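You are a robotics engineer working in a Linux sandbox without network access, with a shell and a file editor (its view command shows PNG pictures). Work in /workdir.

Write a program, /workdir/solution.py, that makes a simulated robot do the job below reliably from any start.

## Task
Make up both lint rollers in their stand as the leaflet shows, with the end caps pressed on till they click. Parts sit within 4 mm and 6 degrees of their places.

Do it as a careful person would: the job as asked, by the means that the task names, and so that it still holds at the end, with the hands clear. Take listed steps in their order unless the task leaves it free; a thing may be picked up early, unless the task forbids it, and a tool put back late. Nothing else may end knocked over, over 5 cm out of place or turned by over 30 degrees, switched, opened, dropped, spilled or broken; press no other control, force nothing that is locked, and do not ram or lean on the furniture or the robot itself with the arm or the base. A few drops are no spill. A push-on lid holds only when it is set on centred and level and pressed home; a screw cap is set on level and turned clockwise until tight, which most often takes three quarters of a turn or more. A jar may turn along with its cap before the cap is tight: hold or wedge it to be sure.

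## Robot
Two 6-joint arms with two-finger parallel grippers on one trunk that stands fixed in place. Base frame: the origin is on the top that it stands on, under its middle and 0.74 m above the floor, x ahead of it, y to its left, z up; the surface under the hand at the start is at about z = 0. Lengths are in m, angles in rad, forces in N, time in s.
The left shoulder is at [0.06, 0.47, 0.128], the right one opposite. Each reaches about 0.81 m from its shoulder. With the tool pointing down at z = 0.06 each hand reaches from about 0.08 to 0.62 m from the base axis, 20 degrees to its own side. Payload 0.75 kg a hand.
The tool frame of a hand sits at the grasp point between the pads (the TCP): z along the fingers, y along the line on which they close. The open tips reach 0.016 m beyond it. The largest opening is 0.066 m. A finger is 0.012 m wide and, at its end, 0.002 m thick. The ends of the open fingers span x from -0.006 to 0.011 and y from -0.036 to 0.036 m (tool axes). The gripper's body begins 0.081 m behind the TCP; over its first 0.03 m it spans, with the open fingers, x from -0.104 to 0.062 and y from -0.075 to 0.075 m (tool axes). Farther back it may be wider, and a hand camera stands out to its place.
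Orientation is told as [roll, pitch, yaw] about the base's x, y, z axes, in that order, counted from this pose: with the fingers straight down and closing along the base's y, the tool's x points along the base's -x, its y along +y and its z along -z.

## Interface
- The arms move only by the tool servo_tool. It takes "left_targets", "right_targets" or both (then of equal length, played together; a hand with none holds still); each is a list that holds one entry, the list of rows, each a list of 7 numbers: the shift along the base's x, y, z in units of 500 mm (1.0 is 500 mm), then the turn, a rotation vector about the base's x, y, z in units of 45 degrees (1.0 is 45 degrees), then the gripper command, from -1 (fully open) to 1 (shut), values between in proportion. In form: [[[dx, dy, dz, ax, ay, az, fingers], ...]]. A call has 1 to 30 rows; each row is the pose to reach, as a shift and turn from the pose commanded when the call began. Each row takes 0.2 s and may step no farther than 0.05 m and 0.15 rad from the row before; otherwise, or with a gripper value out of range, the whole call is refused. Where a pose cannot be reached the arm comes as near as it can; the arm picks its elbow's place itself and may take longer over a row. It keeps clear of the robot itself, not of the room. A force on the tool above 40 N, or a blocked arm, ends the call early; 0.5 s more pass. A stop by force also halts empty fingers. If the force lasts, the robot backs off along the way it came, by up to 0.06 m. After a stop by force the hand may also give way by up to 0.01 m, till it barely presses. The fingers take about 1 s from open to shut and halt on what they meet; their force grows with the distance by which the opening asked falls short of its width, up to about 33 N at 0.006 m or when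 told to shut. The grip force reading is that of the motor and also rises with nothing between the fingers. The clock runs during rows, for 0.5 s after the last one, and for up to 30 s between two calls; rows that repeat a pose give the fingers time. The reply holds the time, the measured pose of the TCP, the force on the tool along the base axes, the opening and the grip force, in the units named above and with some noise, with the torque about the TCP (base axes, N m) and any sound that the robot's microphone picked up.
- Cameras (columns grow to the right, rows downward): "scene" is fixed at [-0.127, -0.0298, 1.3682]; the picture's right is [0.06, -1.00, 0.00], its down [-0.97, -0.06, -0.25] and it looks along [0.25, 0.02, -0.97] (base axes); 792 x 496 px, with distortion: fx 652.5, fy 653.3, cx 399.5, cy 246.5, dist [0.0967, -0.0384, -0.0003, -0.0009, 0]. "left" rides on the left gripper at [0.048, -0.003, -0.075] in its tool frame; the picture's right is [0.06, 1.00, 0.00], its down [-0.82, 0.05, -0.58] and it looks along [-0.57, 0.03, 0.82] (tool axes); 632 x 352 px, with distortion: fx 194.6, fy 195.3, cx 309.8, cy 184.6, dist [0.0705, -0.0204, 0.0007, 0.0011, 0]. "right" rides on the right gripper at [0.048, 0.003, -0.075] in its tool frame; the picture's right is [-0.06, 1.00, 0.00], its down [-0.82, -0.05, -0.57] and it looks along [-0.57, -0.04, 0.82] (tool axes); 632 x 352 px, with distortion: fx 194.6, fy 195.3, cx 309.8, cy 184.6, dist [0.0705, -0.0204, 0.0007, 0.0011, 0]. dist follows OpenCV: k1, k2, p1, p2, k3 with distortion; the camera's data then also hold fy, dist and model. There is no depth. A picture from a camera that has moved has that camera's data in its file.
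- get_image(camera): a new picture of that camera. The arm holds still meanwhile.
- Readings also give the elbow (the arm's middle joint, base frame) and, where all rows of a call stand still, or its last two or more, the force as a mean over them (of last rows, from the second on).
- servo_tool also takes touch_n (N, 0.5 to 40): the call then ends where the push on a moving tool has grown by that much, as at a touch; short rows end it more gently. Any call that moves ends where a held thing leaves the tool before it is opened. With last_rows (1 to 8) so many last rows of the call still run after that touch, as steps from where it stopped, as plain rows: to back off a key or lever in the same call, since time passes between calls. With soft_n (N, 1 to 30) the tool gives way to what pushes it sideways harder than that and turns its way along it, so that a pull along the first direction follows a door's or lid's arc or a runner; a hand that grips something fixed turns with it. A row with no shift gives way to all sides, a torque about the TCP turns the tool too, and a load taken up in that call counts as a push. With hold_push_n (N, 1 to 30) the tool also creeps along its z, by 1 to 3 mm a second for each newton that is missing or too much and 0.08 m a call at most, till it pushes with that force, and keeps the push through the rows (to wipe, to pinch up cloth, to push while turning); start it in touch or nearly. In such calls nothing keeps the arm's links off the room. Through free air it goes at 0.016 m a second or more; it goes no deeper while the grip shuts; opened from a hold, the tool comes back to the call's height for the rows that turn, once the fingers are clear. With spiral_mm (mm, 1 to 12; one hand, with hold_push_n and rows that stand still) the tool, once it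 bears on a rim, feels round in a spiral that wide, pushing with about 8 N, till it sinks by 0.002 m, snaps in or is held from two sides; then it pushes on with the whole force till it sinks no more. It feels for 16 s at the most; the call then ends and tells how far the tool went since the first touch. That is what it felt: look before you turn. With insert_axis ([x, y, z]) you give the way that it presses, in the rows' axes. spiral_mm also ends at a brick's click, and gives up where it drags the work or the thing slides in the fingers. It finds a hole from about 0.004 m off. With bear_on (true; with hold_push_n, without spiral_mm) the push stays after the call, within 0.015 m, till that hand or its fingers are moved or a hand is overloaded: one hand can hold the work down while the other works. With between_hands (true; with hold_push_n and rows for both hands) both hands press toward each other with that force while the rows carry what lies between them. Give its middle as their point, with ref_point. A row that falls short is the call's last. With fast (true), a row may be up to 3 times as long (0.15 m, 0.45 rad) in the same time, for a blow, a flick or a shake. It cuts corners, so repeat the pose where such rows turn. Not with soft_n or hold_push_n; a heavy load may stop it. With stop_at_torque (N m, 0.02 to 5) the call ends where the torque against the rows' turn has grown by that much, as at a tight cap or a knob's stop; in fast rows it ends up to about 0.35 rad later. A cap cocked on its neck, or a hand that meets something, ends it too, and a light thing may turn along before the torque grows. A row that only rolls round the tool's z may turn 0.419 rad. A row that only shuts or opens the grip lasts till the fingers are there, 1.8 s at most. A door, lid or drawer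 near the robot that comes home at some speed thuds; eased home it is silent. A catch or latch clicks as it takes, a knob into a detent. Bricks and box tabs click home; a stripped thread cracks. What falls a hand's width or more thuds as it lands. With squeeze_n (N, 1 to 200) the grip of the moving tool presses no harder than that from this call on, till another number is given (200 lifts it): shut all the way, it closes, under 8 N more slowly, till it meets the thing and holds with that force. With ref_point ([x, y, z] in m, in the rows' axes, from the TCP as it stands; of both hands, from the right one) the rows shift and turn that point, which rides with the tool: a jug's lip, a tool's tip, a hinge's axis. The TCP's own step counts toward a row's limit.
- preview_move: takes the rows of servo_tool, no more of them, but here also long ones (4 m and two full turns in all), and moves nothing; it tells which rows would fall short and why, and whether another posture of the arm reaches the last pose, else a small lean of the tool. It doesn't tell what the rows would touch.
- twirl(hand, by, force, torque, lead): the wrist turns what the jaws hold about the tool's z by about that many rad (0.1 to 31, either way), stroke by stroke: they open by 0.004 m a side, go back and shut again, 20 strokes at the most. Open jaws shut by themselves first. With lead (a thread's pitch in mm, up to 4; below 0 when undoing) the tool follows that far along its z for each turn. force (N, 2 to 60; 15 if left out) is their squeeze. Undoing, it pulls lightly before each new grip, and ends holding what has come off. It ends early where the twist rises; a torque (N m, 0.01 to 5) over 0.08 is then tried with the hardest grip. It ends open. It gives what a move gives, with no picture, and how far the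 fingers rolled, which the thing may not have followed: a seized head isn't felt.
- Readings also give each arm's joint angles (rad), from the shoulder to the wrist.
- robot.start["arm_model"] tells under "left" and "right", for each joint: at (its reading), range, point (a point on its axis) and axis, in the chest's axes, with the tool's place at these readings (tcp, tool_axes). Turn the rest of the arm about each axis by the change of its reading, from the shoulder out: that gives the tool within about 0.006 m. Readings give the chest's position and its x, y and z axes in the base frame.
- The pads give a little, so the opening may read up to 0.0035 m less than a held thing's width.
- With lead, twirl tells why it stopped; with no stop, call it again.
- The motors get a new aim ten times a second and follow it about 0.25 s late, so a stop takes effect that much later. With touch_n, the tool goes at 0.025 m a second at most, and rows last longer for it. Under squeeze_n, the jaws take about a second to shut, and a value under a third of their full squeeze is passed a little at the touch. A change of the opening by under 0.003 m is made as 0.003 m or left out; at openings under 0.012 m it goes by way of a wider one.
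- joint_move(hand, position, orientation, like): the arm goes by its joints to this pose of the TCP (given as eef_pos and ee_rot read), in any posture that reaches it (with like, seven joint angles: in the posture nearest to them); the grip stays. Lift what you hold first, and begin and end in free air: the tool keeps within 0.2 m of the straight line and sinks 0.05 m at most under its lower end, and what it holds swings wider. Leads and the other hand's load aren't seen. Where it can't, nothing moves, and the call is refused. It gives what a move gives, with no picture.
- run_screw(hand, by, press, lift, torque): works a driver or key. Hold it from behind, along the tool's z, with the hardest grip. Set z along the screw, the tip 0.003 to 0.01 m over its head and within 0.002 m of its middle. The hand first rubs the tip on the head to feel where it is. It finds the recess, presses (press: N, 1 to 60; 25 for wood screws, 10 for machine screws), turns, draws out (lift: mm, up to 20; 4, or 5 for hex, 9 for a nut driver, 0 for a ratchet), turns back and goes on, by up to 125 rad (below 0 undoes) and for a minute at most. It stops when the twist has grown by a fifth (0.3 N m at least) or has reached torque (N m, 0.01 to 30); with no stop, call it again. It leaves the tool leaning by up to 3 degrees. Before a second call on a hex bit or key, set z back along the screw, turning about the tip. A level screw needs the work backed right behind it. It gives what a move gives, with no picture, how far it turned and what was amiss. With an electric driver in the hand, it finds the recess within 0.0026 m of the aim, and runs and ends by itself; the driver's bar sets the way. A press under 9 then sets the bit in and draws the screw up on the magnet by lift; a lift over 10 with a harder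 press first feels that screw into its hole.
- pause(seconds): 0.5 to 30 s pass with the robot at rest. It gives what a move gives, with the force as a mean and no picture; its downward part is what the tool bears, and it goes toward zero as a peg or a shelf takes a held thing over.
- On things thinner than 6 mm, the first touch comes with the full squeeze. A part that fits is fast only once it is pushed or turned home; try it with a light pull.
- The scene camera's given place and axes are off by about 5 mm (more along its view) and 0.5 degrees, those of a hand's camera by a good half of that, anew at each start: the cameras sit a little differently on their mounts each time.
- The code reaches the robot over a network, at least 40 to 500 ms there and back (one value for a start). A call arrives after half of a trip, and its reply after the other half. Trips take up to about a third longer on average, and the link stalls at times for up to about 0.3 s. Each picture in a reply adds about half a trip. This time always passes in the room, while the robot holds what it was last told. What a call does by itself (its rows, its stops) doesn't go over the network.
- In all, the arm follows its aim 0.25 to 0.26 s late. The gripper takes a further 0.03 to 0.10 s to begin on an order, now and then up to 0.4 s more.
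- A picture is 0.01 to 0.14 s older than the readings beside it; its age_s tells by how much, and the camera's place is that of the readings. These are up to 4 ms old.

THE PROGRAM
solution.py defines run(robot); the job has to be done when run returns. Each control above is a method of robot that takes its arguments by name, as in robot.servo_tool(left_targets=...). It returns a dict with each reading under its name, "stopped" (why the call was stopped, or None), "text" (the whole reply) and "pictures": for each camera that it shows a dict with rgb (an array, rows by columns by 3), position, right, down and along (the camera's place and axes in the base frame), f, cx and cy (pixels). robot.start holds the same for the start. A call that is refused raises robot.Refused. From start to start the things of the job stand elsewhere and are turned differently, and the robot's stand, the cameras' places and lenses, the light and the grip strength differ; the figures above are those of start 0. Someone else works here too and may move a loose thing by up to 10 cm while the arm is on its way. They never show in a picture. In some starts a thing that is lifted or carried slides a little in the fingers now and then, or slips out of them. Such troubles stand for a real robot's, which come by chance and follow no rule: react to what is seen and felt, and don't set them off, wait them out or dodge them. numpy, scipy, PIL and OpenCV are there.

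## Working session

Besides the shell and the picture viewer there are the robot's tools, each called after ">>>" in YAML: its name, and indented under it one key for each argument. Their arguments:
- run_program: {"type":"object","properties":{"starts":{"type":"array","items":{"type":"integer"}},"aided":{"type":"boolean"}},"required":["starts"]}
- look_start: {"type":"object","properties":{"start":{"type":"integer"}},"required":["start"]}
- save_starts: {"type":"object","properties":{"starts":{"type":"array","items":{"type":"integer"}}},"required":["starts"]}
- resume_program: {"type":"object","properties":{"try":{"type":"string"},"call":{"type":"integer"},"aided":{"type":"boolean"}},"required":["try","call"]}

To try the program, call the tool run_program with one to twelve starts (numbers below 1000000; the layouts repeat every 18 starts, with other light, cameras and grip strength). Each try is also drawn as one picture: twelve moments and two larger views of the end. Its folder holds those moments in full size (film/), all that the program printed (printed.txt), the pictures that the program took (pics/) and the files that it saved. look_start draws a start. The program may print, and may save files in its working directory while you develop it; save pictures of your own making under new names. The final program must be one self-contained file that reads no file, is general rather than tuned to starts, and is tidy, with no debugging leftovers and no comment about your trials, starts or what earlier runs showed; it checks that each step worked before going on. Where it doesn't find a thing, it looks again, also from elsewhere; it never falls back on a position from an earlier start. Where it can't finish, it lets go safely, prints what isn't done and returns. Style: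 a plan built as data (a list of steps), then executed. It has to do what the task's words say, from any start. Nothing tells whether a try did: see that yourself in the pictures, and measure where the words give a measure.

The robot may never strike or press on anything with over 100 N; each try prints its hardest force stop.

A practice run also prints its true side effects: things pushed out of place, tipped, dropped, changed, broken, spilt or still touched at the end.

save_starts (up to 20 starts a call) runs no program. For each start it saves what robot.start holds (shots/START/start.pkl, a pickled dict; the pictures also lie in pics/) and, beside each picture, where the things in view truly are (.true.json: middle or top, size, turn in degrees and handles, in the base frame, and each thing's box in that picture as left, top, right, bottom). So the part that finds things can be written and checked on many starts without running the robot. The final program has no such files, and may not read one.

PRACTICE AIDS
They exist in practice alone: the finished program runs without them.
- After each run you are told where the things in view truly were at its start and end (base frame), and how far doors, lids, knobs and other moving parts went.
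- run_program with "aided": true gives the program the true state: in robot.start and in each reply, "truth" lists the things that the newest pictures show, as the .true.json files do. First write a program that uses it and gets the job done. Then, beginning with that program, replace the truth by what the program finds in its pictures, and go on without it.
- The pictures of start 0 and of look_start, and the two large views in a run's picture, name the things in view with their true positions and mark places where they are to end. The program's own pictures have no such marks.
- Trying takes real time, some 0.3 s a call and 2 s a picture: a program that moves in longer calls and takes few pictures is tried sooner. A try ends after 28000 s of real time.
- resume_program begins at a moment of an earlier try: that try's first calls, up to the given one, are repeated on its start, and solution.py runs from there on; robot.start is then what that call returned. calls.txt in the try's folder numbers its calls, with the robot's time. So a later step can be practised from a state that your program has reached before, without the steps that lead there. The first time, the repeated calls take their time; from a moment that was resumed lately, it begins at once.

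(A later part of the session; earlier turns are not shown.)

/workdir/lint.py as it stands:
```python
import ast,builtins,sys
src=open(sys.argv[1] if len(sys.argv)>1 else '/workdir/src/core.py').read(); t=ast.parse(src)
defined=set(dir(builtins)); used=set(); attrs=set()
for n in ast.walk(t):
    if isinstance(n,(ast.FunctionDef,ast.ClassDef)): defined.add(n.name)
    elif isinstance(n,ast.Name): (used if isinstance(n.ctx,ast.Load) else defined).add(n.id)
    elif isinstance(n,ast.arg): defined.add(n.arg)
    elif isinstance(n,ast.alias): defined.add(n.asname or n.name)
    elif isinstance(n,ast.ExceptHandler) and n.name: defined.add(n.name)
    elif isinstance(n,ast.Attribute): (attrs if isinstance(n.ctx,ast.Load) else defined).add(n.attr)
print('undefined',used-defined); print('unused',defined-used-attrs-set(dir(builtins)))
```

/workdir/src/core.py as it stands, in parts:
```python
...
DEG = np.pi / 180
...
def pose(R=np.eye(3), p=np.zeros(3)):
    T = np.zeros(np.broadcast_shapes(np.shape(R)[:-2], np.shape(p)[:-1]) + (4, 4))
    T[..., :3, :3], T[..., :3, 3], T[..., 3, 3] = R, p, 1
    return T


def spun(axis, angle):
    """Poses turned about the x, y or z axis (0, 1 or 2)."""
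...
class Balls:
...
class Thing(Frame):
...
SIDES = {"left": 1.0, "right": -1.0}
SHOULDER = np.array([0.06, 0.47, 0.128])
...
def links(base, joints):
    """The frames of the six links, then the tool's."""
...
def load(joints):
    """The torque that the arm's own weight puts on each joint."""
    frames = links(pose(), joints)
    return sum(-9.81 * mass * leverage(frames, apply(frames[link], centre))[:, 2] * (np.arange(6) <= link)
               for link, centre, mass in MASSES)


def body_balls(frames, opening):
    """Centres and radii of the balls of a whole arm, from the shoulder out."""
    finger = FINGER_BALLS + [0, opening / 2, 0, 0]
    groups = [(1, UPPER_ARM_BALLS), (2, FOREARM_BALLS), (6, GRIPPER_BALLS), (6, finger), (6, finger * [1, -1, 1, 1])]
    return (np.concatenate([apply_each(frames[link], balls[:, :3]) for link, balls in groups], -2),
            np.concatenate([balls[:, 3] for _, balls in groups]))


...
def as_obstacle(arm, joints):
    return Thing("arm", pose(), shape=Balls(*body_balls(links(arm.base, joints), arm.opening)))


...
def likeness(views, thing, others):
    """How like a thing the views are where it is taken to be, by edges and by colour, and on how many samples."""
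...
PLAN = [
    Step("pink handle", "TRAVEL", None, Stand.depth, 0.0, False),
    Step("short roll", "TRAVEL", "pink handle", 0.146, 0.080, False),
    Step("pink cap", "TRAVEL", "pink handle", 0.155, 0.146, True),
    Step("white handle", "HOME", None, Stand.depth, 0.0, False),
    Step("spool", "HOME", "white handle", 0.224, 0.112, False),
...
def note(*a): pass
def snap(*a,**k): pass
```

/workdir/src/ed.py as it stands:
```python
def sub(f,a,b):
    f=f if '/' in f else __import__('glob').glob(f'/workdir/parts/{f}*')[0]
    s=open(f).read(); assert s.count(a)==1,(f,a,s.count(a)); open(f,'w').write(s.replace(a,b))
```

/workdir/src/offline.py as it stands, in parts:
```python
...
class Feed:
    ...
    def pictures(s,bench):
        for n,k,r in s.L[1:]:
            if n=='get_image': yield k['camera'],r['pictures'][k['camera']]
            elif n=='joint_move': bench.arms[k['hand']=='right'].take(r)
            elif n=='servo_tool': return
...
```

View /workdir/runs/027_start161/film/03_307s.png

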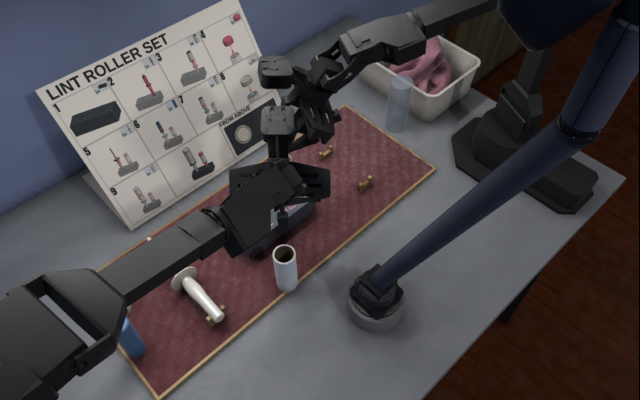

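```bash
cd /workdir && export OMP_NUM_THREADS=1 OPENBLAS_NUM_THREADS=1 && cat > t77.py <<'EOF'
import pickle, sys, glob, numpy as np
sys.path.insert(0,'src')
from core import *
np.set_printoptions(precision=2,suppress=True,linewidth=200)
def balls(r,side):
    s=SIDES[side]; signs=np.array([-s,1,1,-s,1,-s])
    q=np.delete(r[side+'_joint angles'],2)*signs
    return body_balls(links(pose(p=SHOULDER*[1,s,1]),q),r[side+'_opening'])
for d in sorted(glob.glob('runs/02[67]_*')):
    f=open(d+'/log.pkl','rb'); gaps=[]
    i=0
    while True:
        try: n,k,r=pickle.load(f)
        except EOFError: break
        if 'left_joint angles' in r and n!='get_image':
            (a,ra),(b,rb)=balls(r,'left'),balls(r,'right')
            D=cdist(a,b)-ra[:,None]-rb
            gaps.append((round(D.min()*1e3,1),i,*map(int,np.unravel_index(D.argmin(),D.shape))))
        i+=1
    gaps.sort()
    out=[]
    for g in gaps:
        if all(abs(g[1]-o[1])>15 for o in out): out.append(g)
        if len(out)==3: break
    print(d,out)
EOF
python3 t77.py
```

```text
runs/026_start143 [(np.float64(2.7), 165, 11, 11), (np.float64(9.1), 77, 47, 33), (np.float64(11.5), 125, 11, 11)]
runs/026_start144 [(np.float64(6.4), 326, 52, 27), (np.float64(6.5), 226, 15, 33), (np.float64(11.8), 176, 11, 20)]
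runs/026_start145 [(np.float64(13.7), 233, 52, 32), (np.float64(14.4), 167, 11, 11), (np.float64(15.9), 417, 11, 33)]
runs/026_start146 [(np.float64(7.8), 365, 11, 11), (np.float64(16.5), 422, 45, 34), (np.float64(17.0), 324, 15, 27)]
runs/026_start147 [(np.float64(4.6), 133, 11, 11), (np.float64(13.0), 469, 45, 32), (np.float64(13.3), 417, 11, 11)]
runs/026_start148 [(np.float64(16.6), 168, 11, 11), (np.float64(25.7), 69, 51, 20), (np.float64(27.1), 134, 45, 34)]
runs/026_start149 [(np.float64(4.5), 521, 45, 35), (np.float64(6.1), 200, 45, 33), (np.float64(9.2), 498, 11, 20)]
runs/026_start150 [(np.float64(17.4), 170, 11, 11), (np.float64(18.6), 332, 15, 27), (np.float64(21.5), 567, 15, 27)]
runs/026_start151 [(np.float64(15.0), 334, 52, 27), (np.float64(17.6), 289, 52, 27), (np.float64(19.0), 426, 52, 27)]
runs/026_start152 [(np.float64(-0.2), 358, 11, 11), (np.float64(13.1), 392, 11, 11), (np.float64(15.0), 115, 11, 20)]
runs/026_start153 [(np.float64(17.4), 315, 52, 27), (np.float64(19.8), 122, 15, 32), (np.float64(22.8), 264, 52, 27)]
runs/026_start203 [(np.float64(7.0), 123, 45, 33), (np.float64(12.7), 412, 45, 34), (np.float64(17.1), 389, 11, 33)]
runs/027_start154 [(np.float64(14.6), 426, 52, 27), (np.float64(19.8), 278, 15, 27), (np.float64(24.1), 366, 15, 11)]
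runs/027_start155 [(np.float64(21.7), 127, 45, 34), (np.float64(23.7), 497, 45, 20), (np.float64(24.7), 432, 11, 11)]
runs/027_start156 [(np.float64(-9.3), 382, 11, 11), (np.float64(-2.5), 283, 11, 11), (np.float64(0.3), 333, 11, 11)]
runs/027_start157 [(np.float64(0.6), 285, 15, 27), (np.float64(0.8), 170, 11, 11), (np.float64(4.5), 344, 53, 27)]
runs/027_start158 [(np.float64(2.8), 283, 15, 27), (np.float64(8.4), 510, 45, 31), (np.float64(9.8), 385, 33, 45)]
runs/027_start159 [(np.float64(9.2), 279, 52, 27), (np.float64(9.3), 327, 45, 20), (np.float64(9.4), 227, 59, 29)]
runs/027_start160 [(np.float64(1.1), 125, 11, 11), (np.float64(2.6), 421, 51, 27), (np.float64(7.8), 321, 15, 33)]
runs/027_start161 [(np.float64(-5.0), 181, 11, 11), (np.float64(-3.6), 86, 46, 29), (np.float64(-2.1), 165, 11, 11)]
runs/027_start162 [(np.float64(1.5), 139, 45, 34), (np.float64(8.7), 346, 52, 27), (np.float64(9.2), 295, 52, 27)]
runs/027_start163 [(np.float64(14.3), 155, 11, 11), (np.float64(15.7), 362, 11, 11), (np.float64(16.1), 324, 52, 27)]
runs/027_start164 [(np.float64(17.3), 111, 11, 20), (np.float64(18.3), 466, 45, 34), (np.float64(20.4), 448, 11, 33)]
runs/027_start165 [(np.float64(7.8), 133, 45, 33), (np.float64(9.9), 332, 52, 27), (np.float64(11.6), 365, 11, 11)]
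```

```bash
cd /workdir && cat parts/10_geometry.py parts/20_shapes.py
```

```text
from collections import namedtuple
from contextlib import suppress
from copy import copy
from itertools import product
from operator import itemgetter

import cv2
import numpy as np
from scipy import ndimage
from scipy.sparse.csgraph import dijkstra
from scipy.spatial.distance import cdist
from scipy.spatial.transform import Rotation

# ---------------------------------------------------------------------------------------------
# Rigid geometry
# ---------------------------------------------------------------------------------------------

X, Y, Z = np.eye(3)
LEVEL = X + Y
MM = 0.001
DEG = np.pi / 180
first = itemgetter(0)
random = np.random.default_rng(0)


class Trouble(Exception):
    """A step did not go as it should."""


class Refusal(Trouble):
    """The robot would not make a move."""


def length(v):
    return np.linalg.norm(v, axis=-1)


def unit(v):
    return np.asarray(v, float) / np.maximum(length(v), 1e-12)[..., None]


def flat(v):
    """The level part of a vector."""
    return np.asarray(v) * LEVEL


def rot(turn):
    return Rotation.from_rotvec(turn).as_matrix()


def turn_of(R):
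    return Rotation.from_matrix(R).as_rotvec()


def swing(a, b):
    """The shortest turn that takes direction a to direction b."""
    axis = np.cross(a, b) + 1e-11 * np.cross(a, [0.6, 0.8, 0.0])
    return unit(axis) * np.arctan2(length(axis), (a * b).sum(-1))[..., None]


def pose(R=np.eye(3), p=np.zeros(3)):
    T = np.zeros(np.broadcast_shapes(np.shape(R)[:-2], np.shape(p)[:-1]) + (4, 4))
    T[..., :3, :3], T[..., :3, 3], T[..., 3, 3] = R, p, 1
    return T


def spun(axis, angle):
    """Poses turned about the x, y or z axis (0, 1 or 2)."""
    T = np.tile(np.eye(4), np.shape(angle) + (1, 1))
    i, j = (axis + 1) % 3, (axis + 2) % 3
    T[..., i, i] = T[..., j, j] = np.cos(angle)
    T[..., j, i], T[..., i, j] = np.sin(angle), -np.sin(angle)
    return T


def inv(T):
    return np.linalg.inv(T)


def apply(T, points):
    return np.asarray(points) @ T[:3, :3].T + T[:3, 3]


def apply_each(poses, points):
    return points @ poses[..., :3, :3].swapaxes(-1, -2) + poses[..., None, :3, 3]


def shifted(T, shift):
    return pose(T[..., :3, :3], T[..., :3, 3] + shift)


def turned(T, turn, pivot):
    R = rot(turn)
    return pose(R, pivot - R @ pivot) @ T


def difference(A, B):
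    """The shift and the turn that take pose B to pose A."""
    turn = turn_of(A[..., :3, :3] @ B[..., :3, :3].swapaxes(-1, -2))
    return np.concatenate([A[..., :3, 3] - B[..., :3, 3], turn], -1)


def between(A, B, count):
    """Poses on the straight way from A to B, without A."""
    move = np.linspace(0, 1, count + 1)[1:, None] * difference(B, A)
    return pose(rot(move[:, 3:]) @ A[:3, :3], A[:3, 3] + move[:, :3])


def axis_pose(foot, axis):
    """A frame at foot whose z runs along axis."""
    return pose(rot(swing(Z, unit(axis))), foot)


def into_span(enter, leave, start, step, low, high):
    """Narrows the stretch of each ray start + t * step to where it lies between low and high."""
    step = np.where(np.abs(step) < 1e-12, 1e-12, step)
    a, b = (low - start) / step, (high - start) / step
    return np.maximum(enter, np.minimum(a, b)), np.minimum(leave, np.maximum(a, b))


def behind_box(eye, points, low, high):
    enter, leave = 0.0, 1.0
    for k in range(3):
        enter, leave = into_span(enter, leave, eye[k], points[:, k] - eye[k], low[k], high[k])
    return leave > enter


def behind_cylinders(eye, points, cylinders):
    """Which points are hidden from eye by any of the cylinders (z0, z1, radius) round the z axis."""
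    z0, z1, radius = np.asarray(cylinders).T[:, :, None]
    ray = points - eye
    a = np.maximum(ray[:, 0] ** 2 + ray[:, 1] ** 2, 1e-14)
    middle = -(ray[:, :2] @ eye[:2]) / a
    half = np.sqrt(np.maximum(middle ** 2 - (eye[:2] @ eye[:2] - radius ** 2) / a, 0))
    enter, leave = into_span(np.maximum(middle - half, 0), np.minimum(middle + half, 1), eye[2], ray[:, 2], z0, z1)
    return (leave > enter).any(0)


def behind_balls(eye, points, centres, radii):
    ray = points - eye
    reach = length(ray)[:, None]
    along = (ray / reach) @ (centres - eye).T
    nearest = np.clip(along, 0, reach)
    return (((centres - eye) ** 2).sum(1) - 2 * nearest * along + nearest ** 2 < radii ** 2).any(1)


def outside(*beyond):
    """Signed distance from a solid, given how far points lie beyond it along each of its axes."""
    return np.sqrt(sum(np.maximum(b, 0) ** 2 for b in beyond)) + np.minimum(np.maximum.reduce(beyond), 0)
# ---------------------------------------------------------------------------------------------
# Shapes: the edges that each thing shows to a camera, and what it hides
# ---------------------------------------------------------------------------------------------

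# What tells the two sides of an edge apart; it is greater on the inner side.
ANY, PALE, BRIGHT, DARK, RED, NOT_RED, BLUE, HAZY, WOOD = range(9)


def edge_rows(points, along, outward, cue):
    """Edge samples as rows of: point, direction of the edge, direction away from the thing, cue."""
    rows = np.empty((len(points), 10))
    rows[:, 0:3], rows[:, 3:6], rows[:, 6:9], rows[:, 9] = points, along, outward, cue
    return rows


def line_edge(a, b, outward, cue, spacing):
    a, b = np.asarray(a, float), np.asarray(b, float)
    count = max(2, int(length(b - a) / spacing))
    return edge_rows(a + (b - a) * ((np.arange(count) + 0.5) / count)[:, None], unit(b - a), outward, cue)


def spokes(count):
    angle = (np.arange(count) + 0.5) * 2 * np.pi / count
    return np.column_stack([np.cos(angle), np.sin(angle), 0 * angle])


def round_about(radial):
    return radial[:, [1, 0, 2]] * [-1, 1, 0]


def rectangle_edges(half_x, half_y, z, cue, spacing):
    corners = [(half_x, half_y, z), (-half_x, half_y, z), (-half_x, -half_y, z), (half_x, -half_y, z)]
    return [line_edge(corners[k], corners[(k + 1) % 4], out, cue, spacing) for k, out in enumerate((Y, -X, -Y, X))]


class Lathe:
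    """A round part: its outline as (height, radius) in mm, the corners that show as rims, the rings that
    show on its ends and the cylinders (from, to, radius) that enclose it."""

    def __init__(self, outline, rims, cue, rings=(), hull=None, clear=False):
        self.outline = np.array(outline, float) * MM
        self.rims, self.cue, self.rings, self.clear = rims, cue, rings, clear
        self.height, self.radius = self.outline.max(0)
        self.corners = np.array([*product((-self.radius, self.radius), (-self.radius, self.radius), (0, self.height))])
        self.hull = np.array(hull) * MM if hull else [(0.0, self.height, self.radius)]
        self.bands = [(a, b) for a, b in zip(self.outline, self.outline[1:]) if b[0] - a[0] > 1.4 * MM]
        self.cores = [(a[0] + 0.1 * MM, b[0] - 0.1 * MM, min(a[1], b[1]) - 0.3 * MM) for a, b in self.bands]

    def radius_at(self, z):
        return np.interp(z, *self.outline.T)

    def edges(self, eye, focal):
        rows = [self.flank(eye, focal, a, b) for a, b in self.bands]
        rows += [self.rim(eye, focal, k) for k in self.rims]
        for z, facing in ((0, eye[2] < 0), (self.height, eye[2] > self.height)):
            if facing and abs(unit(eye - Z * z)[2]) > 0.3:
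                for radius, cue in self.rings:
                    radial = spokes(self.samples(eye, focal, z, 2 * np.pi * radius * MM))
                    rows.append(edge_rows(radial * radius * MM + Z * z, round_about(radial), radial, cue))
        return np.vstack(rows)

    @staticmethod
    def samples(eye, focal, z, extent, least=10):
        return int(np.clip(extent * focal / length(eye - Z * z) / 3, least, 70))

    def flank(self, eye, focal, a, b):
        """Where the line of sight grazes the band between outline corners a and b."""
        middle = (a[0] + b[0]) / 2
        count = self.samples(eye, focal, middle, (b[0] - a[0]) * length(unit(eye - Z * middle)[:2]), 1)
        z, radius = np.tile(a + (b - a) * ((np.arange(count) + 0.5) / count)[:, None], (2, 1)).T
        slope = (b[1] - a[1]) / (b[0] - a[0])
        graze = (radius + slope * (eye[2] - z)) / max(length(eye[:2]), 1e-9)
        angle = np.arctan2(eye[1], eye[0]) + np.repeat([1, -1], count) * np.arccos(np.clip(graze, -1, 1))
        radial = np.column_stack([np.cos(angle), np.sin(angle), 0 * angle])
        points = radial * radius[:, None] + Z * z[:, None]
        return edge_rows(points, unit(radial * slope + Z), radial, self.cue)[np.abs(graze) < 0.95]

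    def rim(self, eye, focal, k):
        """Outline corner k all round; it has the part's cue where it is seen against the background."""
        closed = np.vstack([[0, 0], self.outline, [self.height, 0]])
        z, radius = closed[k + 1]
        radial = spokes(self.samples(eye, focal, z, 2 * np.pi * radius))
        points = radial * radius + Z * z
        normals = [unit(radial * dz - Z * dr) for dz, dr in np.diff(closed[k:k + 3], axis=0)]
        below, above = (((eye - points) * normal).sum(1) > 0 for normal in normals)
        cue = np.where(below != above, self.cue, ANY)
        rows = edge_rows(points, round_about(radial), unit(normals[0] + normals[1]), cue)
        return rows if self.clear else rows[below | above]

    def hides(self, eye, points):
        return np.zeros(len(points), bool) if self.clear else behind_cylinders(eye, points, self.cores)

    def distance(self, points):
        radial, z = np.hypot(points[..., 0], points[..., 1]), points[..., 2]
        return np.minimum.reduce([outside(radial - radius, np.maximum(z0 - z, z - z1)) for z0, z1, radius in self.hull])

    def balls(self):
        """Balls (x, y, z, radius) that fill the part."""
        rows = []
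        for z0, z1, radius in self.hull:
            size = min(radius, max((z1 - z0) / 2, 4 * MM), 12 * MM)
            ring = spokes(6 if radius > size else 1) * (radius - size)
            for z in np.linspace(z0 + size, z1 - size, int(np.ceil((z1 - z0) / size / 2))):
                rows += [[x, y, z, size] for x, y, _ in ring]
        return np.array(rows)


class Box:
    """A solid between two corners, with any edges of it that are looked for."""

    def __init__(self, low, high, rows=()):
        self.low, self.high, self.rows = np.array(low, float), np.array(high, float), rows
        self.corners = np.array([*product(*zip(low, high))])

    def edges(self, eye, focal):
        return np.vstack(self.rows)

    def hides(self, eye, points):
        return behind_box(eye, points, self.low + 0.4 * MM, self.high - 0.4 * MM)

    def distance(self, points):
        return outside(*(np.maximum(self.low[k] - points[..., k], points[..., k] - self.high[k]) for k in range(3)))


class Balls:
    def __init__(self, centres, radii):
        self.centres, self.radii = centres.reshape(-1, 3), np.resize(radii, centres.size // 3)

    def distance(self, points):
        return (cdist(points.reshape(-1, 3), self.centres) - self.radii).min(1).reshape(points.shape[:-1])


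class Board(Box):
    """The felt board with its wooden frame."""
    half, height = np.array([0.140, 0.350]), 0.008

    def __init__(self):
        felt = np.vstack(rectangle_edges(*self.half - 0.0055, self.height, WOOD, 0.008))
        felt[:, 6:9] *= -1
        super().__init__([*-self.half, -0.02], [*self.half, self.height], felt)

    def edges(self, eye, focal):
        """The felt's edge, thinned out where it is far away."""
        rays = self.rows[:, :3] - eye
        pixels = 0.008 * focal * length(np.cross(rays, self.rows[:, 3:6])) / length(rays) ** 2
        return self.rows[np.diff(np.cumsum(np.minimum(pixels / 4, 1) ** 2) // 1, prepend=0) > 0]


class Stand(Box):
    """The block with its two holes (sideways place, radius), each named as it is labelled."""
    half, height, depth = np.array([0.042, 0.085]), 0.046, 0.038
    holes = {"HOME": (0.0423, 0.0111), "TRAVEL": (-0.046, 0.0091)}

    def __init__(self):
        rows = rectangle_edges(*self.half, self.height, ANY, 0.004)
        for y, radius in self.holes.values():
            radial = spokes(32)
            rows.append(edge_rows(radial * radius + [0, y, self.height], round_about(radial), radial, DARK))
        for corner in self.half * [(1, 1), (1, -1), (-1, 1), (-1, -1)]:
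            rows.append(line_edge([*corner, 0.012], [*corner, self.height], unit([*np.sign(corner), 0]), ANY, 0.005))
        super().__init__([*-self.half, 0], [*self.half, self.height], rows)

    def edges(self, eye, focal):
        rows = np.vstack(self.rows)
        beyond = rows[:, :3] + unit(rows[:, :3] - eye) * 0.01
        rows[(rows[:, 9] == ANY) & ~self.hides(eye, beyond), 9] = NOT_RED
        return rows


class Leaflet(Box):
    def __init__(self, half=0.21, height=0.307):
        rows = [line_edge([0, -half, z], [0, half, z], out, BRIGHT, 0.012) for z, out in ((0.002, -Z), (height, Z))]
        rows += [line_edge(out * half, out * half + Z * height, out, BRIGHT, 0.012) for out in (Y, -Y)]
        super().__init__([-0.002, -half, 0], [0.015, half, height], rows)

    def hides(self, eye, points):
        return super().hides(eye, points) & (points[:, 0] > MM)


class Rim(Box):
    """The rim of the washing tub."""
    half, height, width = np.array([0.1215, 0.0915]), 0.089, 0.008

    def __init__(self):
        rows = [side[3:-3] for side in rectangle_edges(*self.half, self.height, BRIGHT, 0.008)]
        super().__init__([*-self.half, self.height - self.width], [*self.half, self.height], rows)

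    def distance(self, points):
        return np.maximum(super().distance(points), (self.half - np.abs(points[..., :2])).min(-1) - self.width)


class Fingers:
    """The fingers as their hand's camera sees them: x, y beyond half the opening and z in mm, in tool axes."""
    lines = [((4.8, -0.2, 15.6), (-3.9, 0.2, 14.9), (0, -1, 1), 0.8),
             ((-2.4, 0.2, 12.6), (-24.0, 6.2, -47.2), (-0.3, -1, 0), 2.0),
             ((8.0, 1.6, 17.4), (15.5, 17.3, -19.7), (1, 0, 1), 1.5),
             ((23.7, 10.7, -43.1), (26.0, 22.2, -44.8), (1, 0, 1), 1.0)]
    corners = [(5, 0, 16), (8, 1.6, 18), (-4, 0, 15), (-24, 6, -47), (-24, 9, -75), (-24, 120, -75), (15, 90, -40)]

    def __init__(self, opening):
        self.opening = opening

    def place(self, points, side):
        return (np.array(points) * MM + Y * self.opening / 2) * [1, side, 1]

    def edges(self, eye, focal):
        return np.vstack([line_edge(*self.place([a, b], side), np.multiply(outward, [1, side, 1]), DARK, spacing * MM)
                          for side in (1, -1) for a, b, outward, spacing in self.lines])

    def hides(self, eye, points):
        return np.zeros(len(points), bool)


PARTS = {
    "pink handle": Lathe([(0, 7), (1, 7.9), (42, 7.9), (56, 9.4), (63, 9.4), (73, 8), (77, 8), (77, 17.5), (80, 17.5),
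                          (80, 10.8), (144, 10.8), (146, 8.7), (146, 3.9), (153.8, 3.9), (155, 2.7)],
                         rims=(1, 7, 8, 10, 14), cue=RED, hull=[(0, 77, 9.4), (77, 80, 17.5), (80, 155, 11)]),
    "white handle": Lathe([(0, 9), (1, 10), (49, 10), (70, 12.1), (82, 12.1), (99, 9.8), (106, 10.8), (106, 26),
                           (108, 26), (108, 21.9), (112, 21.9), (112, 4), (190, 4), (222.8, 4), (224, 2.8)],
                          rims=(1, 7, 8, 10, 14), cue=PALE, hull=[(0, 106, 12), (106, 112, 26), (112, 224, 4)]),
    "short roll": Lathe([(0, 16.1), (64, 16.1)], rims=(0, 1), cue=PALE, rings=[(12.6, DARK)]),
    "long roll": Lathe([(0, 19.5), (100, 19.5)], rims=(0, 1), cue=PALE, rings=[(16.8, DARK)]),
    "spool": Lathe([(0, 13.5), (1.3, 14.9), (100.7, 14.9), (102, 13.5)], rims=(1, 2), cue=BLUE, rings=[(4.5, DARK)]),
    "pink cap": Lathe([(0, 16.4), (14.4, 16.4), (16, 14.8)], rims=(0, 1, 2), cue=RED),
    "white cap": Lathe([(0, 19.4), (14.4, 19.4), (16, 17.8)], rims=(0, 1, 2), cue=PALE),
    "cover": Lathe([(0, 25), (130, 25)], rims=(0, 1), cue=HAZY, clear=True),
}
SHAPES = {"board": Board(), "stand": Stand(), "leaflet": Leaflet(), "tub": Rim(), **PARTS}
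```

```bash
cd /workdir && cat parts/30_fit.py parts/70_search.py
```

```text
# ---------------------------------------------------------------------------------------------
# Fitting the shapes' edges to pictures
# ---------------------------------------------------------------------------------------------

STEP = 0.5          # px between the samples across an edge
EDGE_NOISE = 1.2    # px; neighbouring samples err together, so this is more than their scatter
REDDISH = 0.3       # the logarithm of red over green from which a colour is that of the felt or of a pink part


class Frame:
    """A pose, in the world or riding on another frame."""

    def __init__(self, T, parent=None):
        self.T, self.parent = T, parent

    @property
    def world(self):
        return self.parent.world @ self.T if self.parent else self.T

    def rides_on(self, other):
        return self is other or (self.parent is not None and self.parent.rides_on(other))

    def attach(self, parent):
        self.T, self.parent = (inv(parent.world) if parent else np.eye(4)) @ self.world, parent


class Thing(Frame):
    def __init__(self, name, T, parent=None, shape=None):
        super().__init__(T, parent)
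        self.name, self.shape = name, shape or SHAPES[name]

    def at(self, height):
        return apply(self.world, Z * height)

    @property
    def axis(self):
        return self.world[:3, 2]

    @property
    def middle(self):
        return self.at(self.shape.height / 2)

    def hides(self, eye, points):
        back = inv(self.world)
        return self.shape.hides(apply(back, eye), apply(back, points))

    def distance(self, points):
        return self.shape.distance(apply(inv(self.world), points))


def camera_pose(picture):
    axes = np.column_stack([picture["right"], picture["down"], picture["along"]])
    return pose(rot(turn_of(axes)), picture["position"])


class View(Frame):
    """A picture with its lens, its camera's pose and what of the robot stands in its way."""

    def __init__(self, picture):
        super().__init__(camera_pose(picture))
        self.rgb = cv2.GaussianBlur(picture["rgb"].astype(np.float32), (0, 0), 0.6)
        self.focal = np.array([picture["f"], picture.get("fy", picture["f"])])
        self.centre = np.array([picture["cx"], picture["cy"]])
        self.dist = np.array(picture.get("dist", np.zeros(5)), float)
        self.size = np.array(self.rgb.shape[1::-1])
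        self.free = np.ones(self.rgb.shape[:2], bool)
        self.robot_balls, self.reading, self.placed = None, None, False

    @property
    def eye(self):
        return self.world[:3, 3]

    def project(self, points):
        """Pixels of world points; those far outside the field of view land far outside the picture."""
        local = apply(inv(self.world), points)
        depth = np.maximum(local[..., 2], 1e-4)
        x, y = local[..., 0] / depth, local[..., 1] / depth
        k1, k2, p1, p2 = self.dist[:4]
        r2 = np.minimum(x * x + y * y, 1.1 * ((self.size / 2 / self.focal) ** 2).sum())
        gain = 1 + k1 * r2 + k2 * r2 * r2 + 2 * np.clip(p1 * y + p2 * x, -0.02, 0.02)
        return np.stack([x * gain + p2 * r2, y * gain + p1 * r2], -1) * self.focal + self.centre

    def rays(self, pixels):
        plane = ((np.asarray(pixels, float) - self.centre) / self.focal).reshape(-1, 1, 2)
        plane = cv2.undistortPoints(plane, np.eye(3), self.dist).reshape(-1, 2)
        return unit(np.column_stack([plane, np.ones(len(plane))]) @ self.world[:3, :3].T)

    def shows(self, points, things=()):
        """Which points lie in the picture, with neither the robot nor any of the things before them."""
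        pixels = self.project(points)
        seen = ((pixels > 3) & (pixels < self.size - 4)).all(-1)
        column, row = np.rint(pixels[seen]).astype(int).T
        seen[seen] = self.free[row, column]
        if self.robot_balls is not None:
            seen[seen] = ~behind_balls(self.eye, points[seen], *self.robot_balls)
        for thing in things:
            seen[seen] = ~thing.hides(self.eye, points[seen])
        return seen

    def narrowed(self, point, radius):
        """The same view, showing only what is near a point."""
        view, spot = copy(self), np.zeros(self.free.shape, np.uint8)
        pixels = int(radius * self.focal[0] / length(point - self.eye))
        cv2.circle(spot, self.project(point).astype(int).tolist(), pixels, 1, -1)
        view.free = self.free & (spot > 0)
        return view

    def sample(self, pixels, image=None):
        pixels = pixels.astype(np.float32)
        image = self.rgb if image is None else image
        return cv2.remap(image, pixels[..., 0], pixels[..., 1], cv2.INTER_LINEAR, borderMode=cv2.BORDER_REPLICATE)


class Loose:
    """How far a fit may move a frame: spreads of shift and turn, in axes of its parent, about a pivot of its own."""

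    def __init__(self, frame, shift, turn, pivot=np.zeros(3), axes=np.eye(3)):
        self.frame, self.start, self.pivot = frame, frame.T, np.asarray(pivot, float)
        spread = np.concatenate([np.broadcast_to(shift, 3), np.broadcast_to(turn, 3)])
        self.basis = (np.kron(np.eye(2), axes) * spread)[:, spread > 0]

    def set(self, x):
        move = self.basis @ x
        self.frame.T = shifted(turned(self.start, move[3:], apply(self.start, self.pivot)), move[:3])

    def slopes(self, points, pull):
        """How pull . point changes with each parameter, for points that ride on the frame."""
        R = self.frame.parent.world[:3, :3] if self.frame.parent else np.eye(3)
        arm = points - apply(self.frame.world, self.pivot)
        return np.hstack([pull @ R, np.cross(arm, pull) @ R]) @ self.basis


def cue_fits(inner, outer):
    """For each cue, how well the colours on the two sides of an edge go with it (0 to 1)."""
    red, green, blue = np.moveaxis(np.log((inner + 12) / (outer + 12)), -1, 0)
    light, either = (red + green + blue) / 6, np.full_like(red, 0.04)
    pale = np.minimum(np.maximum(light, either), REDDISH - np.log((inner[..., 0] + 12) / (inner[..., 1] + 12)))
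    tells = np.stack([either, pale, light, -light, red - green + 0.6 * np.maximum(light, 0),
                      blue - red, blue - red, either, green - 0.6 * blue - 0.1])
    return 1 / (1 + np.exp(np.clip(0.5 - tells / 0.03, -20, 20)))


class Outline:
    """The edges of one thing that one view shows, and how the picture runs across them."""

    def __init__(self, view, thing, others):
        self.view, self.thing = view, thing
        T = thing.world
        rows = thing.shape.edges(apply(inv(T), view.eye), view.focal[0])
        rows = rows[view.shows(apply(T, rows[:, :3]), [thing, *(each for each in others if each.name != thing.name)])]
        self.local, self.cue = rows[:, :3], rows[:, 9].astype(int)
        self.points = apply(T, self.local)
        self.pixels = view.project(self.points)
        slope = (view.project(self.points[:, None] + 1e-5 * np.eye(3)) - self.pixels[:, None]) / 1e-5
        along, outward = (np.einsum("nk,nkj->nj", rows[:, k:k + 3] @ T[:3, :3].T, slope) for k in (3, 6))
        across = unit(along[:, ::-1] * [1, -1])
        self.across = across * np.where((across * outward).sum(1) < 0, -1, 1)[:, None]
        self.pull = np.einsum("nkj,nj->nk", slope, self.across)

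    def slopes(self, loose):
        return np.hstack([each.slopes(self.points, self.pull)
                          * (int(self.thing.rides_on(each.frame)) - int(self.view.rides_on(each.frame)))
                          for each in loose])

    def sides(self, view):
        """The logarithms of the colours just inside and just outside the edges, in a view from the same place."""
        beside = self.across[:, None] * [[2], [3], [4]]
        return np.log([view.sample(self.pixels[:, None] + by).mean(1) + 12 for by in (-beside, beside)])

    def scan(self, reach):
        """Offsets across the edges; there the steepness of the picture, and how like each edge it is (0 to 1)."""
        offsets = np.arange(-reach - 2, reach + 2 + STEP / 2, STEP)
        pixels = self.pixels[:, None] + self.across[:, None] * offsets[:, None]
        aside = (self.across[:, ::-1] * [1.2, -1.2])[:, None]
        colour = sum(self.view.sample(pixels + k * aside) for k in (-1, 0, 1)) / 3
        steep = length(colour[:, 5:-3] - colour[:, 3:-5]) / np.sqrt(3)
        if HAZY in self.cue:    # clear plastic shows less by its edge than by where its bluish tint ends
            fading = ndimage.gaussian_filter1d(np.log((colour[..., 0] + 12) / (colour[..., 2] + 12)), 2.5, order=1)
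            steep += (np.clip(fading, 0, 0.02) * 4 * (colour.mean(-1) + 12))[:, 4:-4]
        right_way = cue_fits(colour[:, :-8], colour[:, 8:])[self.cue, np.arange(len(self.cue))]
        contrast = steep / (colour[:, 4:-4].mean(-1) + 40)
        likeness = contrast ** 2 / (contrast ** 2 + 0.02 ** 2) * (0.25 + 0.75 * right_way)
        return offsets[4:-4], steep, likeness

    def match(self, reach):
        """For each sample, how far off the best edge within reach lies and how good it is."""
        offsets, steep, likeness = self.scan(np.ceil(reach) + 1)
        before, here, after = steep[:, :-2], steep[:, 1:-1], steep[:, 2:]
        peaks = ((here >= before) & (here > after)) * likeness[:, 1:-1]
        best = (peaks * np.sqrt(here) * np.exp(-(offsets[1:-1] / reach) ** 2)).argmax(1)
        before, here, after, good = (a[np.arange(len(best)), best] for a in (before, here, after, peaks))
        between = np.clip((after - before) / np.maximum(4 * here - 2 * before - 2 * after, 1e-6), -0.5, 0.5)
        return offsets[1:-1][best] + STEP * between, good


class Fit:
    """Moves the loose frames till the things' edges lie on the edges in the views. Where they err together,
    coupling is the root of their joint covariance."""

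    def __init__(self, views, things, loose, others=(), coupling=None):
        self.views, self.things, self.loose, self.others = views, things, loose, [*things, *others]
        for each in loose:
            each.start = each.frame.T
        self.cuts = np.cumsum([each.basis.shape[1] for each in loose])
        self.x = np.zeros(self.cuts[-1])
        self.covariance = np.eye(len(self.x))
        self.coupling = self.covariance if coupling is None else coupling

    def set(self, x):
        self.x = x
        for each, part in zip(self.loose, np.split(self.coupling @ x, self.cuts[:-1])):
            each.set(part)

    def slopes(self, outlines):
        return np.vstack([outline.slopes(self.loose) for outline in outlines]) @ self.coupling

    def outlines(self):
        found = (Outline(view, thing, self.others) for view in self.views for thing in self.things)
        return [outline for outline in found if len(outline.local)]

    def search(self, rounds=(1.0, 0.3)):
        """Tries many poses at once, each round in a narrower share of the allowed spread."""
        for share in rounds:
            outlines = self.outlines()
            if not outlines:
                break
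            slopes = self.slopes(outlines)
            reach = int(np.clip(3 * share * np.percentile(length(slopes), 80), 4, 45))
            likeness = []
            for outline in outlines:
                _, steep, like = outline.scan(reach)
                likeness.append(like * (steep / (ndimage.maximum_filter1d(steep, 7) + 1e-6)) ** 4)
            chosen = random.permutation(len(slopes))[:400]
            effect, ways = np.linalg.eigh(slopes.T @ slopes / len(slopes))
            ways = ways[:, effect >= min((0.3 / share) ** 2, effect[-1])]
            slopes = np.float32(slopes[chosen] @ ways / STEP)
            self.set(self.x + ways @ self.anneal(slopes, np.vstack(likeness)[chosen], self.x @ ways, share))
        return self

    @staticmethod
    def anneal(slopes, likeness, x, share):
        middle, last = likeness.shape[1] // 2, likeness.shape[1] - 1
        rows = np.arange(len(slopes)) * likeness.shape[1]
        elite, scatter = np.zeros((1, len(x))), share * np.eye(len(x))
        for width in np.geomspace(max(middle / 8, 1.5), 1.0, 7):
            table = ndimage.gaussian_filter1d(ndimage.maximum_filter1d(likeness, 2 * int(width) + 1), width)
            table[:, [0, last]] = table.mean()
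            tries = elite[random.integers(len(elite), size=900)] + random.normal(size=(900, len(x))) @ scatter.T
            tries[:len(elite)] = elite
            places = np.clip(tries.astype(np.float32) @ slopes.T + (middle + 0.5), 0, last).astype(np.int32)
            score = table.ravel()[places + rows].mean(1) - 0.006 * ((x + tries) ** 2).sum(1)
            elite = tries[np.argsort(-score)[:40]]
            scatter = 0.6 * np.linalg.cholesky(np.atleast_2d(np.cov(elite.T)) + 1e-6 * np.eye(len(x)))
        return elite[0]

    def refine(self, reaches=(3.0, 2.0, 1.5)):
        """Robust least squares on the nearest edges."""
        for reach in reaches:
            outlines = self.outlines()
            if not outlines:
                break
            wanted, good = np.hstack([outline.match(reach) for outline in outlines])
            slopes = self.slopes(outlines)
            step = np.zeros(len(self.x))
            for scale in np.geomspace(reach, max(reach / 4, 0.45), 6):
                weight = good / (1 + ((wanted - slopes @ step) / scale) ** 2) ** 2 / EDGE_NOISE ** 2
                self.covariance = np.linalg.inv(slopes.T * weight @ slopes + np.eye(len(step)))
                step = self.covariance @ (slopes.T * weight @ wanted - self.x)
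            self.set(self.x + step)
        return self

    def best_of(self, count):
        """Searches and refines several times over, and keeps what the views bear out best."""
        results = []
        for rounds in range(2, count + 2):
            self.set(0 * self.x)
            self.search(np.geomspace(1, 0.3, rounds)).refine()
            results.append((sum(support(self.views, thing, self.others)[0] for thing in self.things),
                            self.x, self.covariance))
        _, x, self.covariance = max(results, key=first)
        self.set(x)
        return self


def support(views, thing, others=()):
    """The share of a thing's expected edges that the views bear out, and how many samples that rests on."""
    outlines = [Outline(view, thing, others) for view in views]
    matches = [outline.match(1.5) for outline in outlines if len(outline.local)]
    if not matches:
        return 0.0, 0
    offset, good = np.hstack(matches)
    return float(np.mean(good * np.exp(-(offset / 1.2) ** 2))), len(good)


def best_fit(views, thing, others, spreads, pivot, starts=None):
    """Fits a thing from each start with each spread (of shift and turn), and keeps what the views bear out best."""
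    results = []
    for start, (shift, turn) in product(starts or [thing.T], spreads):
        thing.T = start
        Fit(views, [thing], [Loose(thing, shift, turn, pivot)], others).search().refine()
        results.append((support(views, thing, others)[0], thing.T))
    _, thing.T = max(results, key=first)
# ---------------------------------------------------------------------------------------------
# Searching the bench for things
# ---------------------------------------------------------------------------------------------

CORNER, EXTENT = np.array([-0.1, -0.72]), np.array([0.9, 1.44])     # the part of the top that is searched
NEAR_BOARD = 0.23
CAPS = ("pink cap", "white cap")

# A way for a thing to rest: its pose at the origin; the mix of the logarithms of red, green and blue in which it then
# stands out from the ground; heights at which it does; and how far inside its outline that begins.
Rest = namedtuple("Rest", "pose tint heights inset", defaults=[0])
WHITE, PINK, AZURE, HAZE, HOLE = (1, 1, -0.5), (1.6, -1.2, 0.4), (-1, 0, 1), (-2, 0, 3), (-0.5, 0, 0)


def lying(name, tint, height=None, rise=0):
    """On its side, with its middle at a height and its axis rising by an angle (degrees)."""
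    height = height or PARTS[name].radius
    return Rest(shifted(spun(1, (90 - rise) * DEG), Z * height) @ pose(p=-Z * PARTS[name].height / 2), tint, [height])


RESTS = {
    "board": [Rest(pose(), (1, -1, 0), [0.003])],
    "stand": [Rest(pose(), (-1, 1, 0), [0.006, 0.023, 0.04])],
    "leaflet": [Rest(spun(1, 29.3 * DEG), (0, 2, -1), [0.01, 0.09, 0.17, 0.25])],
    "tub": [Rest(pose(), WHITE, [0.085])],
    "spool": [Rest(pose(), AZURE, [0.02, 0.06, 0.098]), lying("spool", AZURE)],
    "pink handle": [lying("pink handle", PINK, *way) for way in ((0.0174, 7), (0.022, 0), (0.0176, -6))],
    "pink cap": [Rest(pose(), PINK, [0.01]), lying("pink cap", PINK)],
    "white handle": [lying("white handle", WHITE, *way) for way in ((0.027, 8.5), (0.0295, 0), (0.0245, -11))],
    "long roll": [Rest(pose(), WHITE, [0.02, 0.07]), Rest(pose(), HOLE, [0.096], 0.004), lying("long roll", WHITE)],
    "short roll": [Rest(pose(), WHITE, [0.015, 0.04]), Rest(pose(), HOLE, [0.06], 0.006), lying("short roll", WHITE)],
    "white cap": [Rest(pose(), WHITE, [0.01]), lying("white cap", WHITE)],
    "cover": [Rest(pose(), HAZE, [0.04, 0.085, 0.127]), lying("cover", HAZE)],
}


def lattice(corner, counts, cell, z):
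    x, y = np.indices(counts) * cell
    return np.stack([x + corner[0], y + corner[1], 0 * x + z], -1)


def against_ground(view, known, board):
    """How each pixel differs from the bare ground behind it, in the logarithm of each colour; a fourth channel
    weighs it, with nothing for what is known already and little for a view whose pose is unsure."""
    pixels = lattice((1, 1), view.size // 3, 3, 0)[..., :2].swapaxes(0, 1)
    rays = view.rays(pixels).reshape(*pixels.shape[:2], 3)
    ends = view.eye + rays * np.minimum((view.eye[2] - Board.height) / np.maximum(-rays[..., 2:], 1e-3), 3)
    seen = cv2.erode(np.uint8(view.shows(ends, known)), np.ones((3, 3))) > 0
    zones = np.digitize(board.distance(flat(ends)), [-0.006, 0.002, NEAR_BOARD]) if board else 0 * seen
    colours, ground = view.sample(pixels), np.zeros(ends.shape, np.float32)
    for zone in range(3):
        if (seen & (zones == zone)).any():
            ground[zones >= zone] = np.median(colours[seen & (zones == zone)], axis=0)
    ground, seen = (cv2.resize(np.float32(image), tuple(view.size)) for image in (ground, seen))
    return np.dstack([np.log((view.rgb + 12) / (ground + 12)), seen * (1 if view.placed else 0.15)])


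def candidates(images, name, rest, board):
    """Likely poses for a thing that rests in one way. The views are laid over each other at some heights; there its
    tint has to stand out inside its outline, and not round it."""
    thing = Thing(name, rest.pose)
    size = length(flat(apply(thing.T, thing.shape.corners))).max()
    cell = max(size / 35, 0.004)
    half = int(size / cell) + 4
    yaws = np.arange(0.0, 360, 360 if name in PARTS and thing.axis[2] > 0.9 else np.clip(150 // half, 3, 10))
    turns = [cv2.getRotationMatrix2D((half, half), yaw, 1) for yaw in yaws]
    cells, scores = lattice(CORNER, (EXTENT / cell).astype(int), cell, 0), 0
    for z in rest.heights:
        seen = np.array([view.sample(view.project(cells + Z * (z + 0.006)), image) for view, image in images.items()])
        tints, weights = np.tanh(seen[..., :3] @ np.float32(rest.tint) / 0.35), seen[..., 3]
        layer = (tints * weights).sum(0) / (weights.sum(0) + 1)
        beyond = (thing.distance(lattice(-half * cell * LEVEL, (2 * half + 1,) * 2, cell, z)) + rest.inset) / cell
        inside = np.clip(0.5 - beyond, 0, 1)
        round_it = (beyond > 0.3) & (beyond < 3.5)
        pattern = (inside / inside.sum() - 0.85 * round_it / round_it.sum()) / len(rest.heights)
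        scores += np.array([cv2.filter2D(layer, -1, cv2.warpAffine(pattern, turn, pattern.shape)) for turn in turns])
        layers.append(layer * 0.7 + 0.3); del layers[:-9]  # dev
    if board:
        scores *= board.distance(cells) < NEAR_BOARD
        cells[..., 2] = Board.height * (board.distance(cells) < 0) * (name != "leaflet")
    peaks = np.argwhere((scores == ndimage.maximum_filter(scores, 7, mode="wrap")) & (scores > 0.4 * scores.max()))
    return [(scores[k, i, j], shifted(spun(2, yaws[k] * DEG), cells[i, j]) @ rest.pose)
            for k, i, j in peaks[np.argsort(-scores[tuple(peaks.T)])][:6]]


layers = []  # dev


def likeness(views, thing, others):
    """How like a thing the views are where it is taken to be, by edges and by colour, and on how many samples."""
    share, count = support(views, thing, others)
    if thing.name in PARTS:
        outlines = [Outline(view, thing, others) for view in views]
        sides = [outline.sides(outline.view)[:, outline.cue == thing.shape.cue]
                 for outline in outlines if thing.shape.cue in outline.cue]
        if sides:
            inner, outer = np.hstack(sides)
            likeness.hue = np.median(inner @ [1, -1, 0])  # dev
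            if thing.shape.clear:
                share += 0.25 * np.mean(np.tanh((inner - outer) @ HAZE / 0.1) * (outer @ AZURE < 0.2))
            elif (np.median(inner @ [1, -1, 0]) > REDDISH) != (thing.shape.cue == RED):
                share /= 2
    return share, count


def vanished(outline, view, others):
    """Whether a later view from the same place has lost the contrast that there was across an outline."""
    seen = view.shows(outline.points, [other for other in others if other.name != outline.thing.name])
    if seen.sum() < max(20, 0.35 * len(seen)):
        return False
    before, after = (np.subtract(*outline.sides(each))[seen] for each in (outline.view, view))
    gauge = before / (length(before) ** 2 + 0.15 ** 2)[:, None]
    kept, full = (np.clip((gauge * each).sum(1), -1, 1) for each in (after, before))
    note("kept", outline.thing.name, kept.sum() / full.sum(), full.sum(), seen.sum()) if kept.sum() < vanished.show * full.sum() else 0  # dev
    return kept.sum() < full.sum() / 3


vanished.show = 0.5  # dev


def astride(part, board):
    """Whether a part may be resting partly on the board and partly beside it."""
    return np.ptp(np.sign(board.distance(flat(apply(part.world, part.shape.corners))))) > 0


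def footings(part, board, margin=4 * MM):
    """The poses in which an upright part can stand about where it is: on the board, beside it, astride its edge."""
    place, radius = flat(part.middle), part.shape.radius
    local = apply(inv(board.world), place)[:2]
    beyond, side = max(zip(np.abs(local) - Board.half, (0, 1)))
    tilt = Board.height / (radius + np.clip(beyond - 2 * MM, 0, radius))
    axis = board.world[:3, side] * np.sign(local[side]) * tilt + Z * np.sqrt(1 - tilt ** 2)
    tilted = axis_pose(place - flat(axis) * part.shape.height / 2 + Z * radius * tilt, axis)
    ways = (pose(p=place + Z * Board.height), -1, 0), (tilted, 0, radius), (pose(p=place), radius, 1)
    return [T for T, least, most in ways if least - margin < beyond < most + margin]


def fit_resting(views, thing, others, board, leeways):
    """Fits a thing that rests on the ground, within each of several leeways; on the board's edge it may be tilted."""
    corners, freedoms, starts = thing.shape.corners, [[LEVEL, Z]], None
    if thing.name in PARTS and thing.axis[2] > 0.8:
        starts = footings(thing, board)
    elif thing.name in PARTS and astride(thing, board):
        freedoms.append([(1, 1, 0.7), (1.5, 1.5, 1)])
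    size = length(corners - corners.mean(0)).max()
    spreads = [leeway * np.divide(freedom, [[1], [size]]) for leeway, freedom in product(leeways, freedoms)]
    best_fit(views, thing, others, spreads, corners.mean(0), starts)


def tint_at(view, part, points, tint, others):
    """How much of a tint a view has at some points of a part; NaN where it does not show them."""
    points = apply(part.world, np.vstack(points))
    seen = view.shows(points, others)
    if seen.mean() < 0.4:
        return np.nan
    return np.median(np.log(view.sample(view.project(points[seen])[None]) + 12) @ tint)


def closedness(views, part, height, others):
    """Whether an end of the cover or of a cap looks closed (above 0) or open (below 0). A cap's open end has a dark
    socket. The cover's open end shows one layer of its bluish plastic, where the wall beside it shows two."""
    votes, end, outward, ring = [0.0], Z * height, Z if height else -Z, spokes(36)
    for view in views:
        eye = apply(inv(part.world), view.eye) - end
        if part.shape.clear:
            near = ring[ring @ unit(flat(eye)) > 0.6] * part.shape.radius
            here = [end + ring * radius for radius in (0.008, 0.014, 0.02)]
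            there = [end + near - outward * depth for depth in (0.006, 0.012, 0.018, 0.024)]
            tint, least = np.multiply(AZURE, 3), -0.02
        else:
            here, there, tint, least = [end + ring * 0.0015], [end + ring * 0.01], np.ones(3) / 3, -0.12
        vote = tint_at(view, part, here, tint, others) - tint_at(view, part, there, tint, others) - least
        if outward @ unit(eye) > 0.45 and np.isfinite(vote):
            votes.append(np.clip(vote, -0.1, 0.1) / length(eye))
    note("closedness", part.name, height, np.array(votes) * 100)  # dev
    return sum(votes)


def turn_right_way(views, part, others):
    """Takes the end of a part that looks closed for its top."""
    others = [other for other in others if other is not part]
    if closedness(views, part, 0, others) > closedness(views, part, part.shape.height, others):
        part.T = part.T @ reversal(part)


def dropped_into(seat, views, known):
    """The part that belongs in a seat, if the views show it there; or None."""
    part, placed = copy(seat), [view for view in views if view.placed]
    best_fit(placed, part, known, [([MM, MM, 2 * MM], LEVEL * DEG)], Z * part.shape.height / 2)
    note("in seat", part.name, *likeness(placed, part, known))  # dev
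    return part if likeness(placed, part, known)[0] > 0.44 else None


def locate(views, name, known, board, last_seen=None):
    """The thing of that name where the views show it best, or None."""
    def tried(score, start, *leeways):
        thing = Thing(name, start)
        fit_resting(placed, thing, known, board, leeways if name in PARTS else [4 * MM, 12 * MM])
        share, count = likeness(placed, thing, known)
        has_room = name not in PARTS or min(other.distance(thing.middle) for other in known) > 4 * MM
        return (share * count / (count + 40) + 0.3 * score) * has_room, score, thing

    images = {view: against_ground(view, known, board) for view in views}
    placed = [view for view in views if view.placed]
    results = [tried(*candidate, 4 * MM) for rest in RESTS[name] for candidate in candidates(images, name, rest, board)]
    results += [tried(0.3, last_seen.T, 2 * MM)] if last_seen else []
    results += [tried(score, thing.T, 2 * MM, 5 * MM) for _, score, thing in sorted(results, key=first)[-2:]]
    merit, _, best = max(results, key=first, default=(0, 0, None))
    locate.results = [(r[0], r[2]) for r in results]  # dev
    if board and merit < 0.44:
        return None
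    if name in CAPS:
        turn_right_way(placed, best, known)
    return best
```

```bash
cd /workdir && cat build.py && python3 - <<'EOF'
import sys
sys.path.insert(0,'src')
from ed import sub
sub('10','''from collections import namedtuple
''','''"""Makes up two lint rollers in their stand, in the order of the leaflet.

Things are found by their colours and placed by fitting their edges to the pictures. For each step of PLAN one hand
takes the part and brings it over its place, while the other hand's camera watches from the side. The two views guide
the part on and show whether it sits; a cap also has to be heard to click.
"""

from collections import namedtuple
''')
sub('60','''def as_obstacle(arm, joints):
    return Thing("arm", pose(), shape=Balls(*body_balls(links(arm.base, joints), arm.opening)))
''','''def as_obstacle(arm, joints):
    centres, radii = body_balls(links(arm.base, joints), arm.opening)
    return Thing("arm", pose(), shape=Balls(centres, radii + ELBOW_ROOM))
''')
sub('60','''SPINS = spun(2, np.arange(0, 360, 15) * DEG)
''','''ELBOW_ROOM = 0.007  # how much more room the arms give each other than other things
SPINS = spun(2, np.arange(0, 360, 15) * DEG)
''')
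sub('80','''        share, _ = likeness([view], part, self.bench.things)
        note("sight", part.name, (part.middle - was) * 1e3, part.axis, share, _)  # dev
''','''        share = likeness([view], part, self.bench.things)[0]
        note("sight", part.name, (part.middle - was) * 1e3, part.axis, share)  # dev
''')
EOF
python3 build.py && python3 lint.py; cat stub_aided.py; diff stub_aided.py solution.py && echo same
```

```text
import glob,sys
def text(dev=True):
    t='\n\n'.join(open(f).read() for f in sorted(glob.glob('/workdir/parts/*.py')))
    return t+'\n\ndef note(*a): pass\ndef snap(*a,**k): pass\n' if dev else ''.join(l for l in t.splitlines(True) if not l.rstrip().endswith('# dev'))
if __name__=='__main__':
    open('/workdir/src/core.py','w').write(text())
    if 'final' in sys.argv: open('/workdir/solution.py','w').write(text(False))
undefined set()
unused {'_', 'hue', 'run', 'coarse'}
import sys; sys.path.insert(0,'/workdir/src')
import dev
def run(robot): dev.main(robot,True)
same
```

```bash
cd /workdir && cat > build.py <<'EOF'
import glob,sys,re
def text(dev=True):
    t='\n\n'.join(open(f).read() for f in sorted(glob.glob('/workdir/parts/*.py')))
    if dev: return t+'\n\ndef note(*a): pass\ndef snap(*a,**k): pass\n'
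    return re.sub(r'\n{4,}','\n\n\n',''.join(l for l in t.splitlines(True) if not l.rstrip().endswith('# dev')))
if __name__=='__main__':
    open('/workdir/src/core.py','w').write(text())
    if 'final' in sys.argv: open('/workdir/solution.py','w').write(text(False))
EOF
python3 build.py final && python3 lint.py solution.py; awk 'length>120{print FILENAME": "FNR": "length}' solution.py; grep -n -i "dev\b\|note(\|snap(\|truth\|open(\|trial\|debug\|start [0-9]" solution.py; wc solution.py; python3 -c "import ast;ast.parse(open('solution.py').read())"; python3 -m pyflakes solution.py 2>&1 | head; cp solution.py final_v2.py
```

```text
undefined set()
unused {'run', '_'}
777:# What lies between the readings and the truth: joint offsets, joint flex, the base's pose, the camera's mount.
 2002 11954 98036 solution.py
python3.13: No module named pyflakes
```

```bash
cd /workdir && python3 - <<'EOF'
import sys
sys.path.insert(0,'src')
from ed import sub
sub('50',"# What lies between the readings and the truth: joint offsets","# What the readings leave out: joint offsets")
EOF
python3 build.py final && cp solution.py final_v2.py && grep -c truth solution.py
```

```text
0
```

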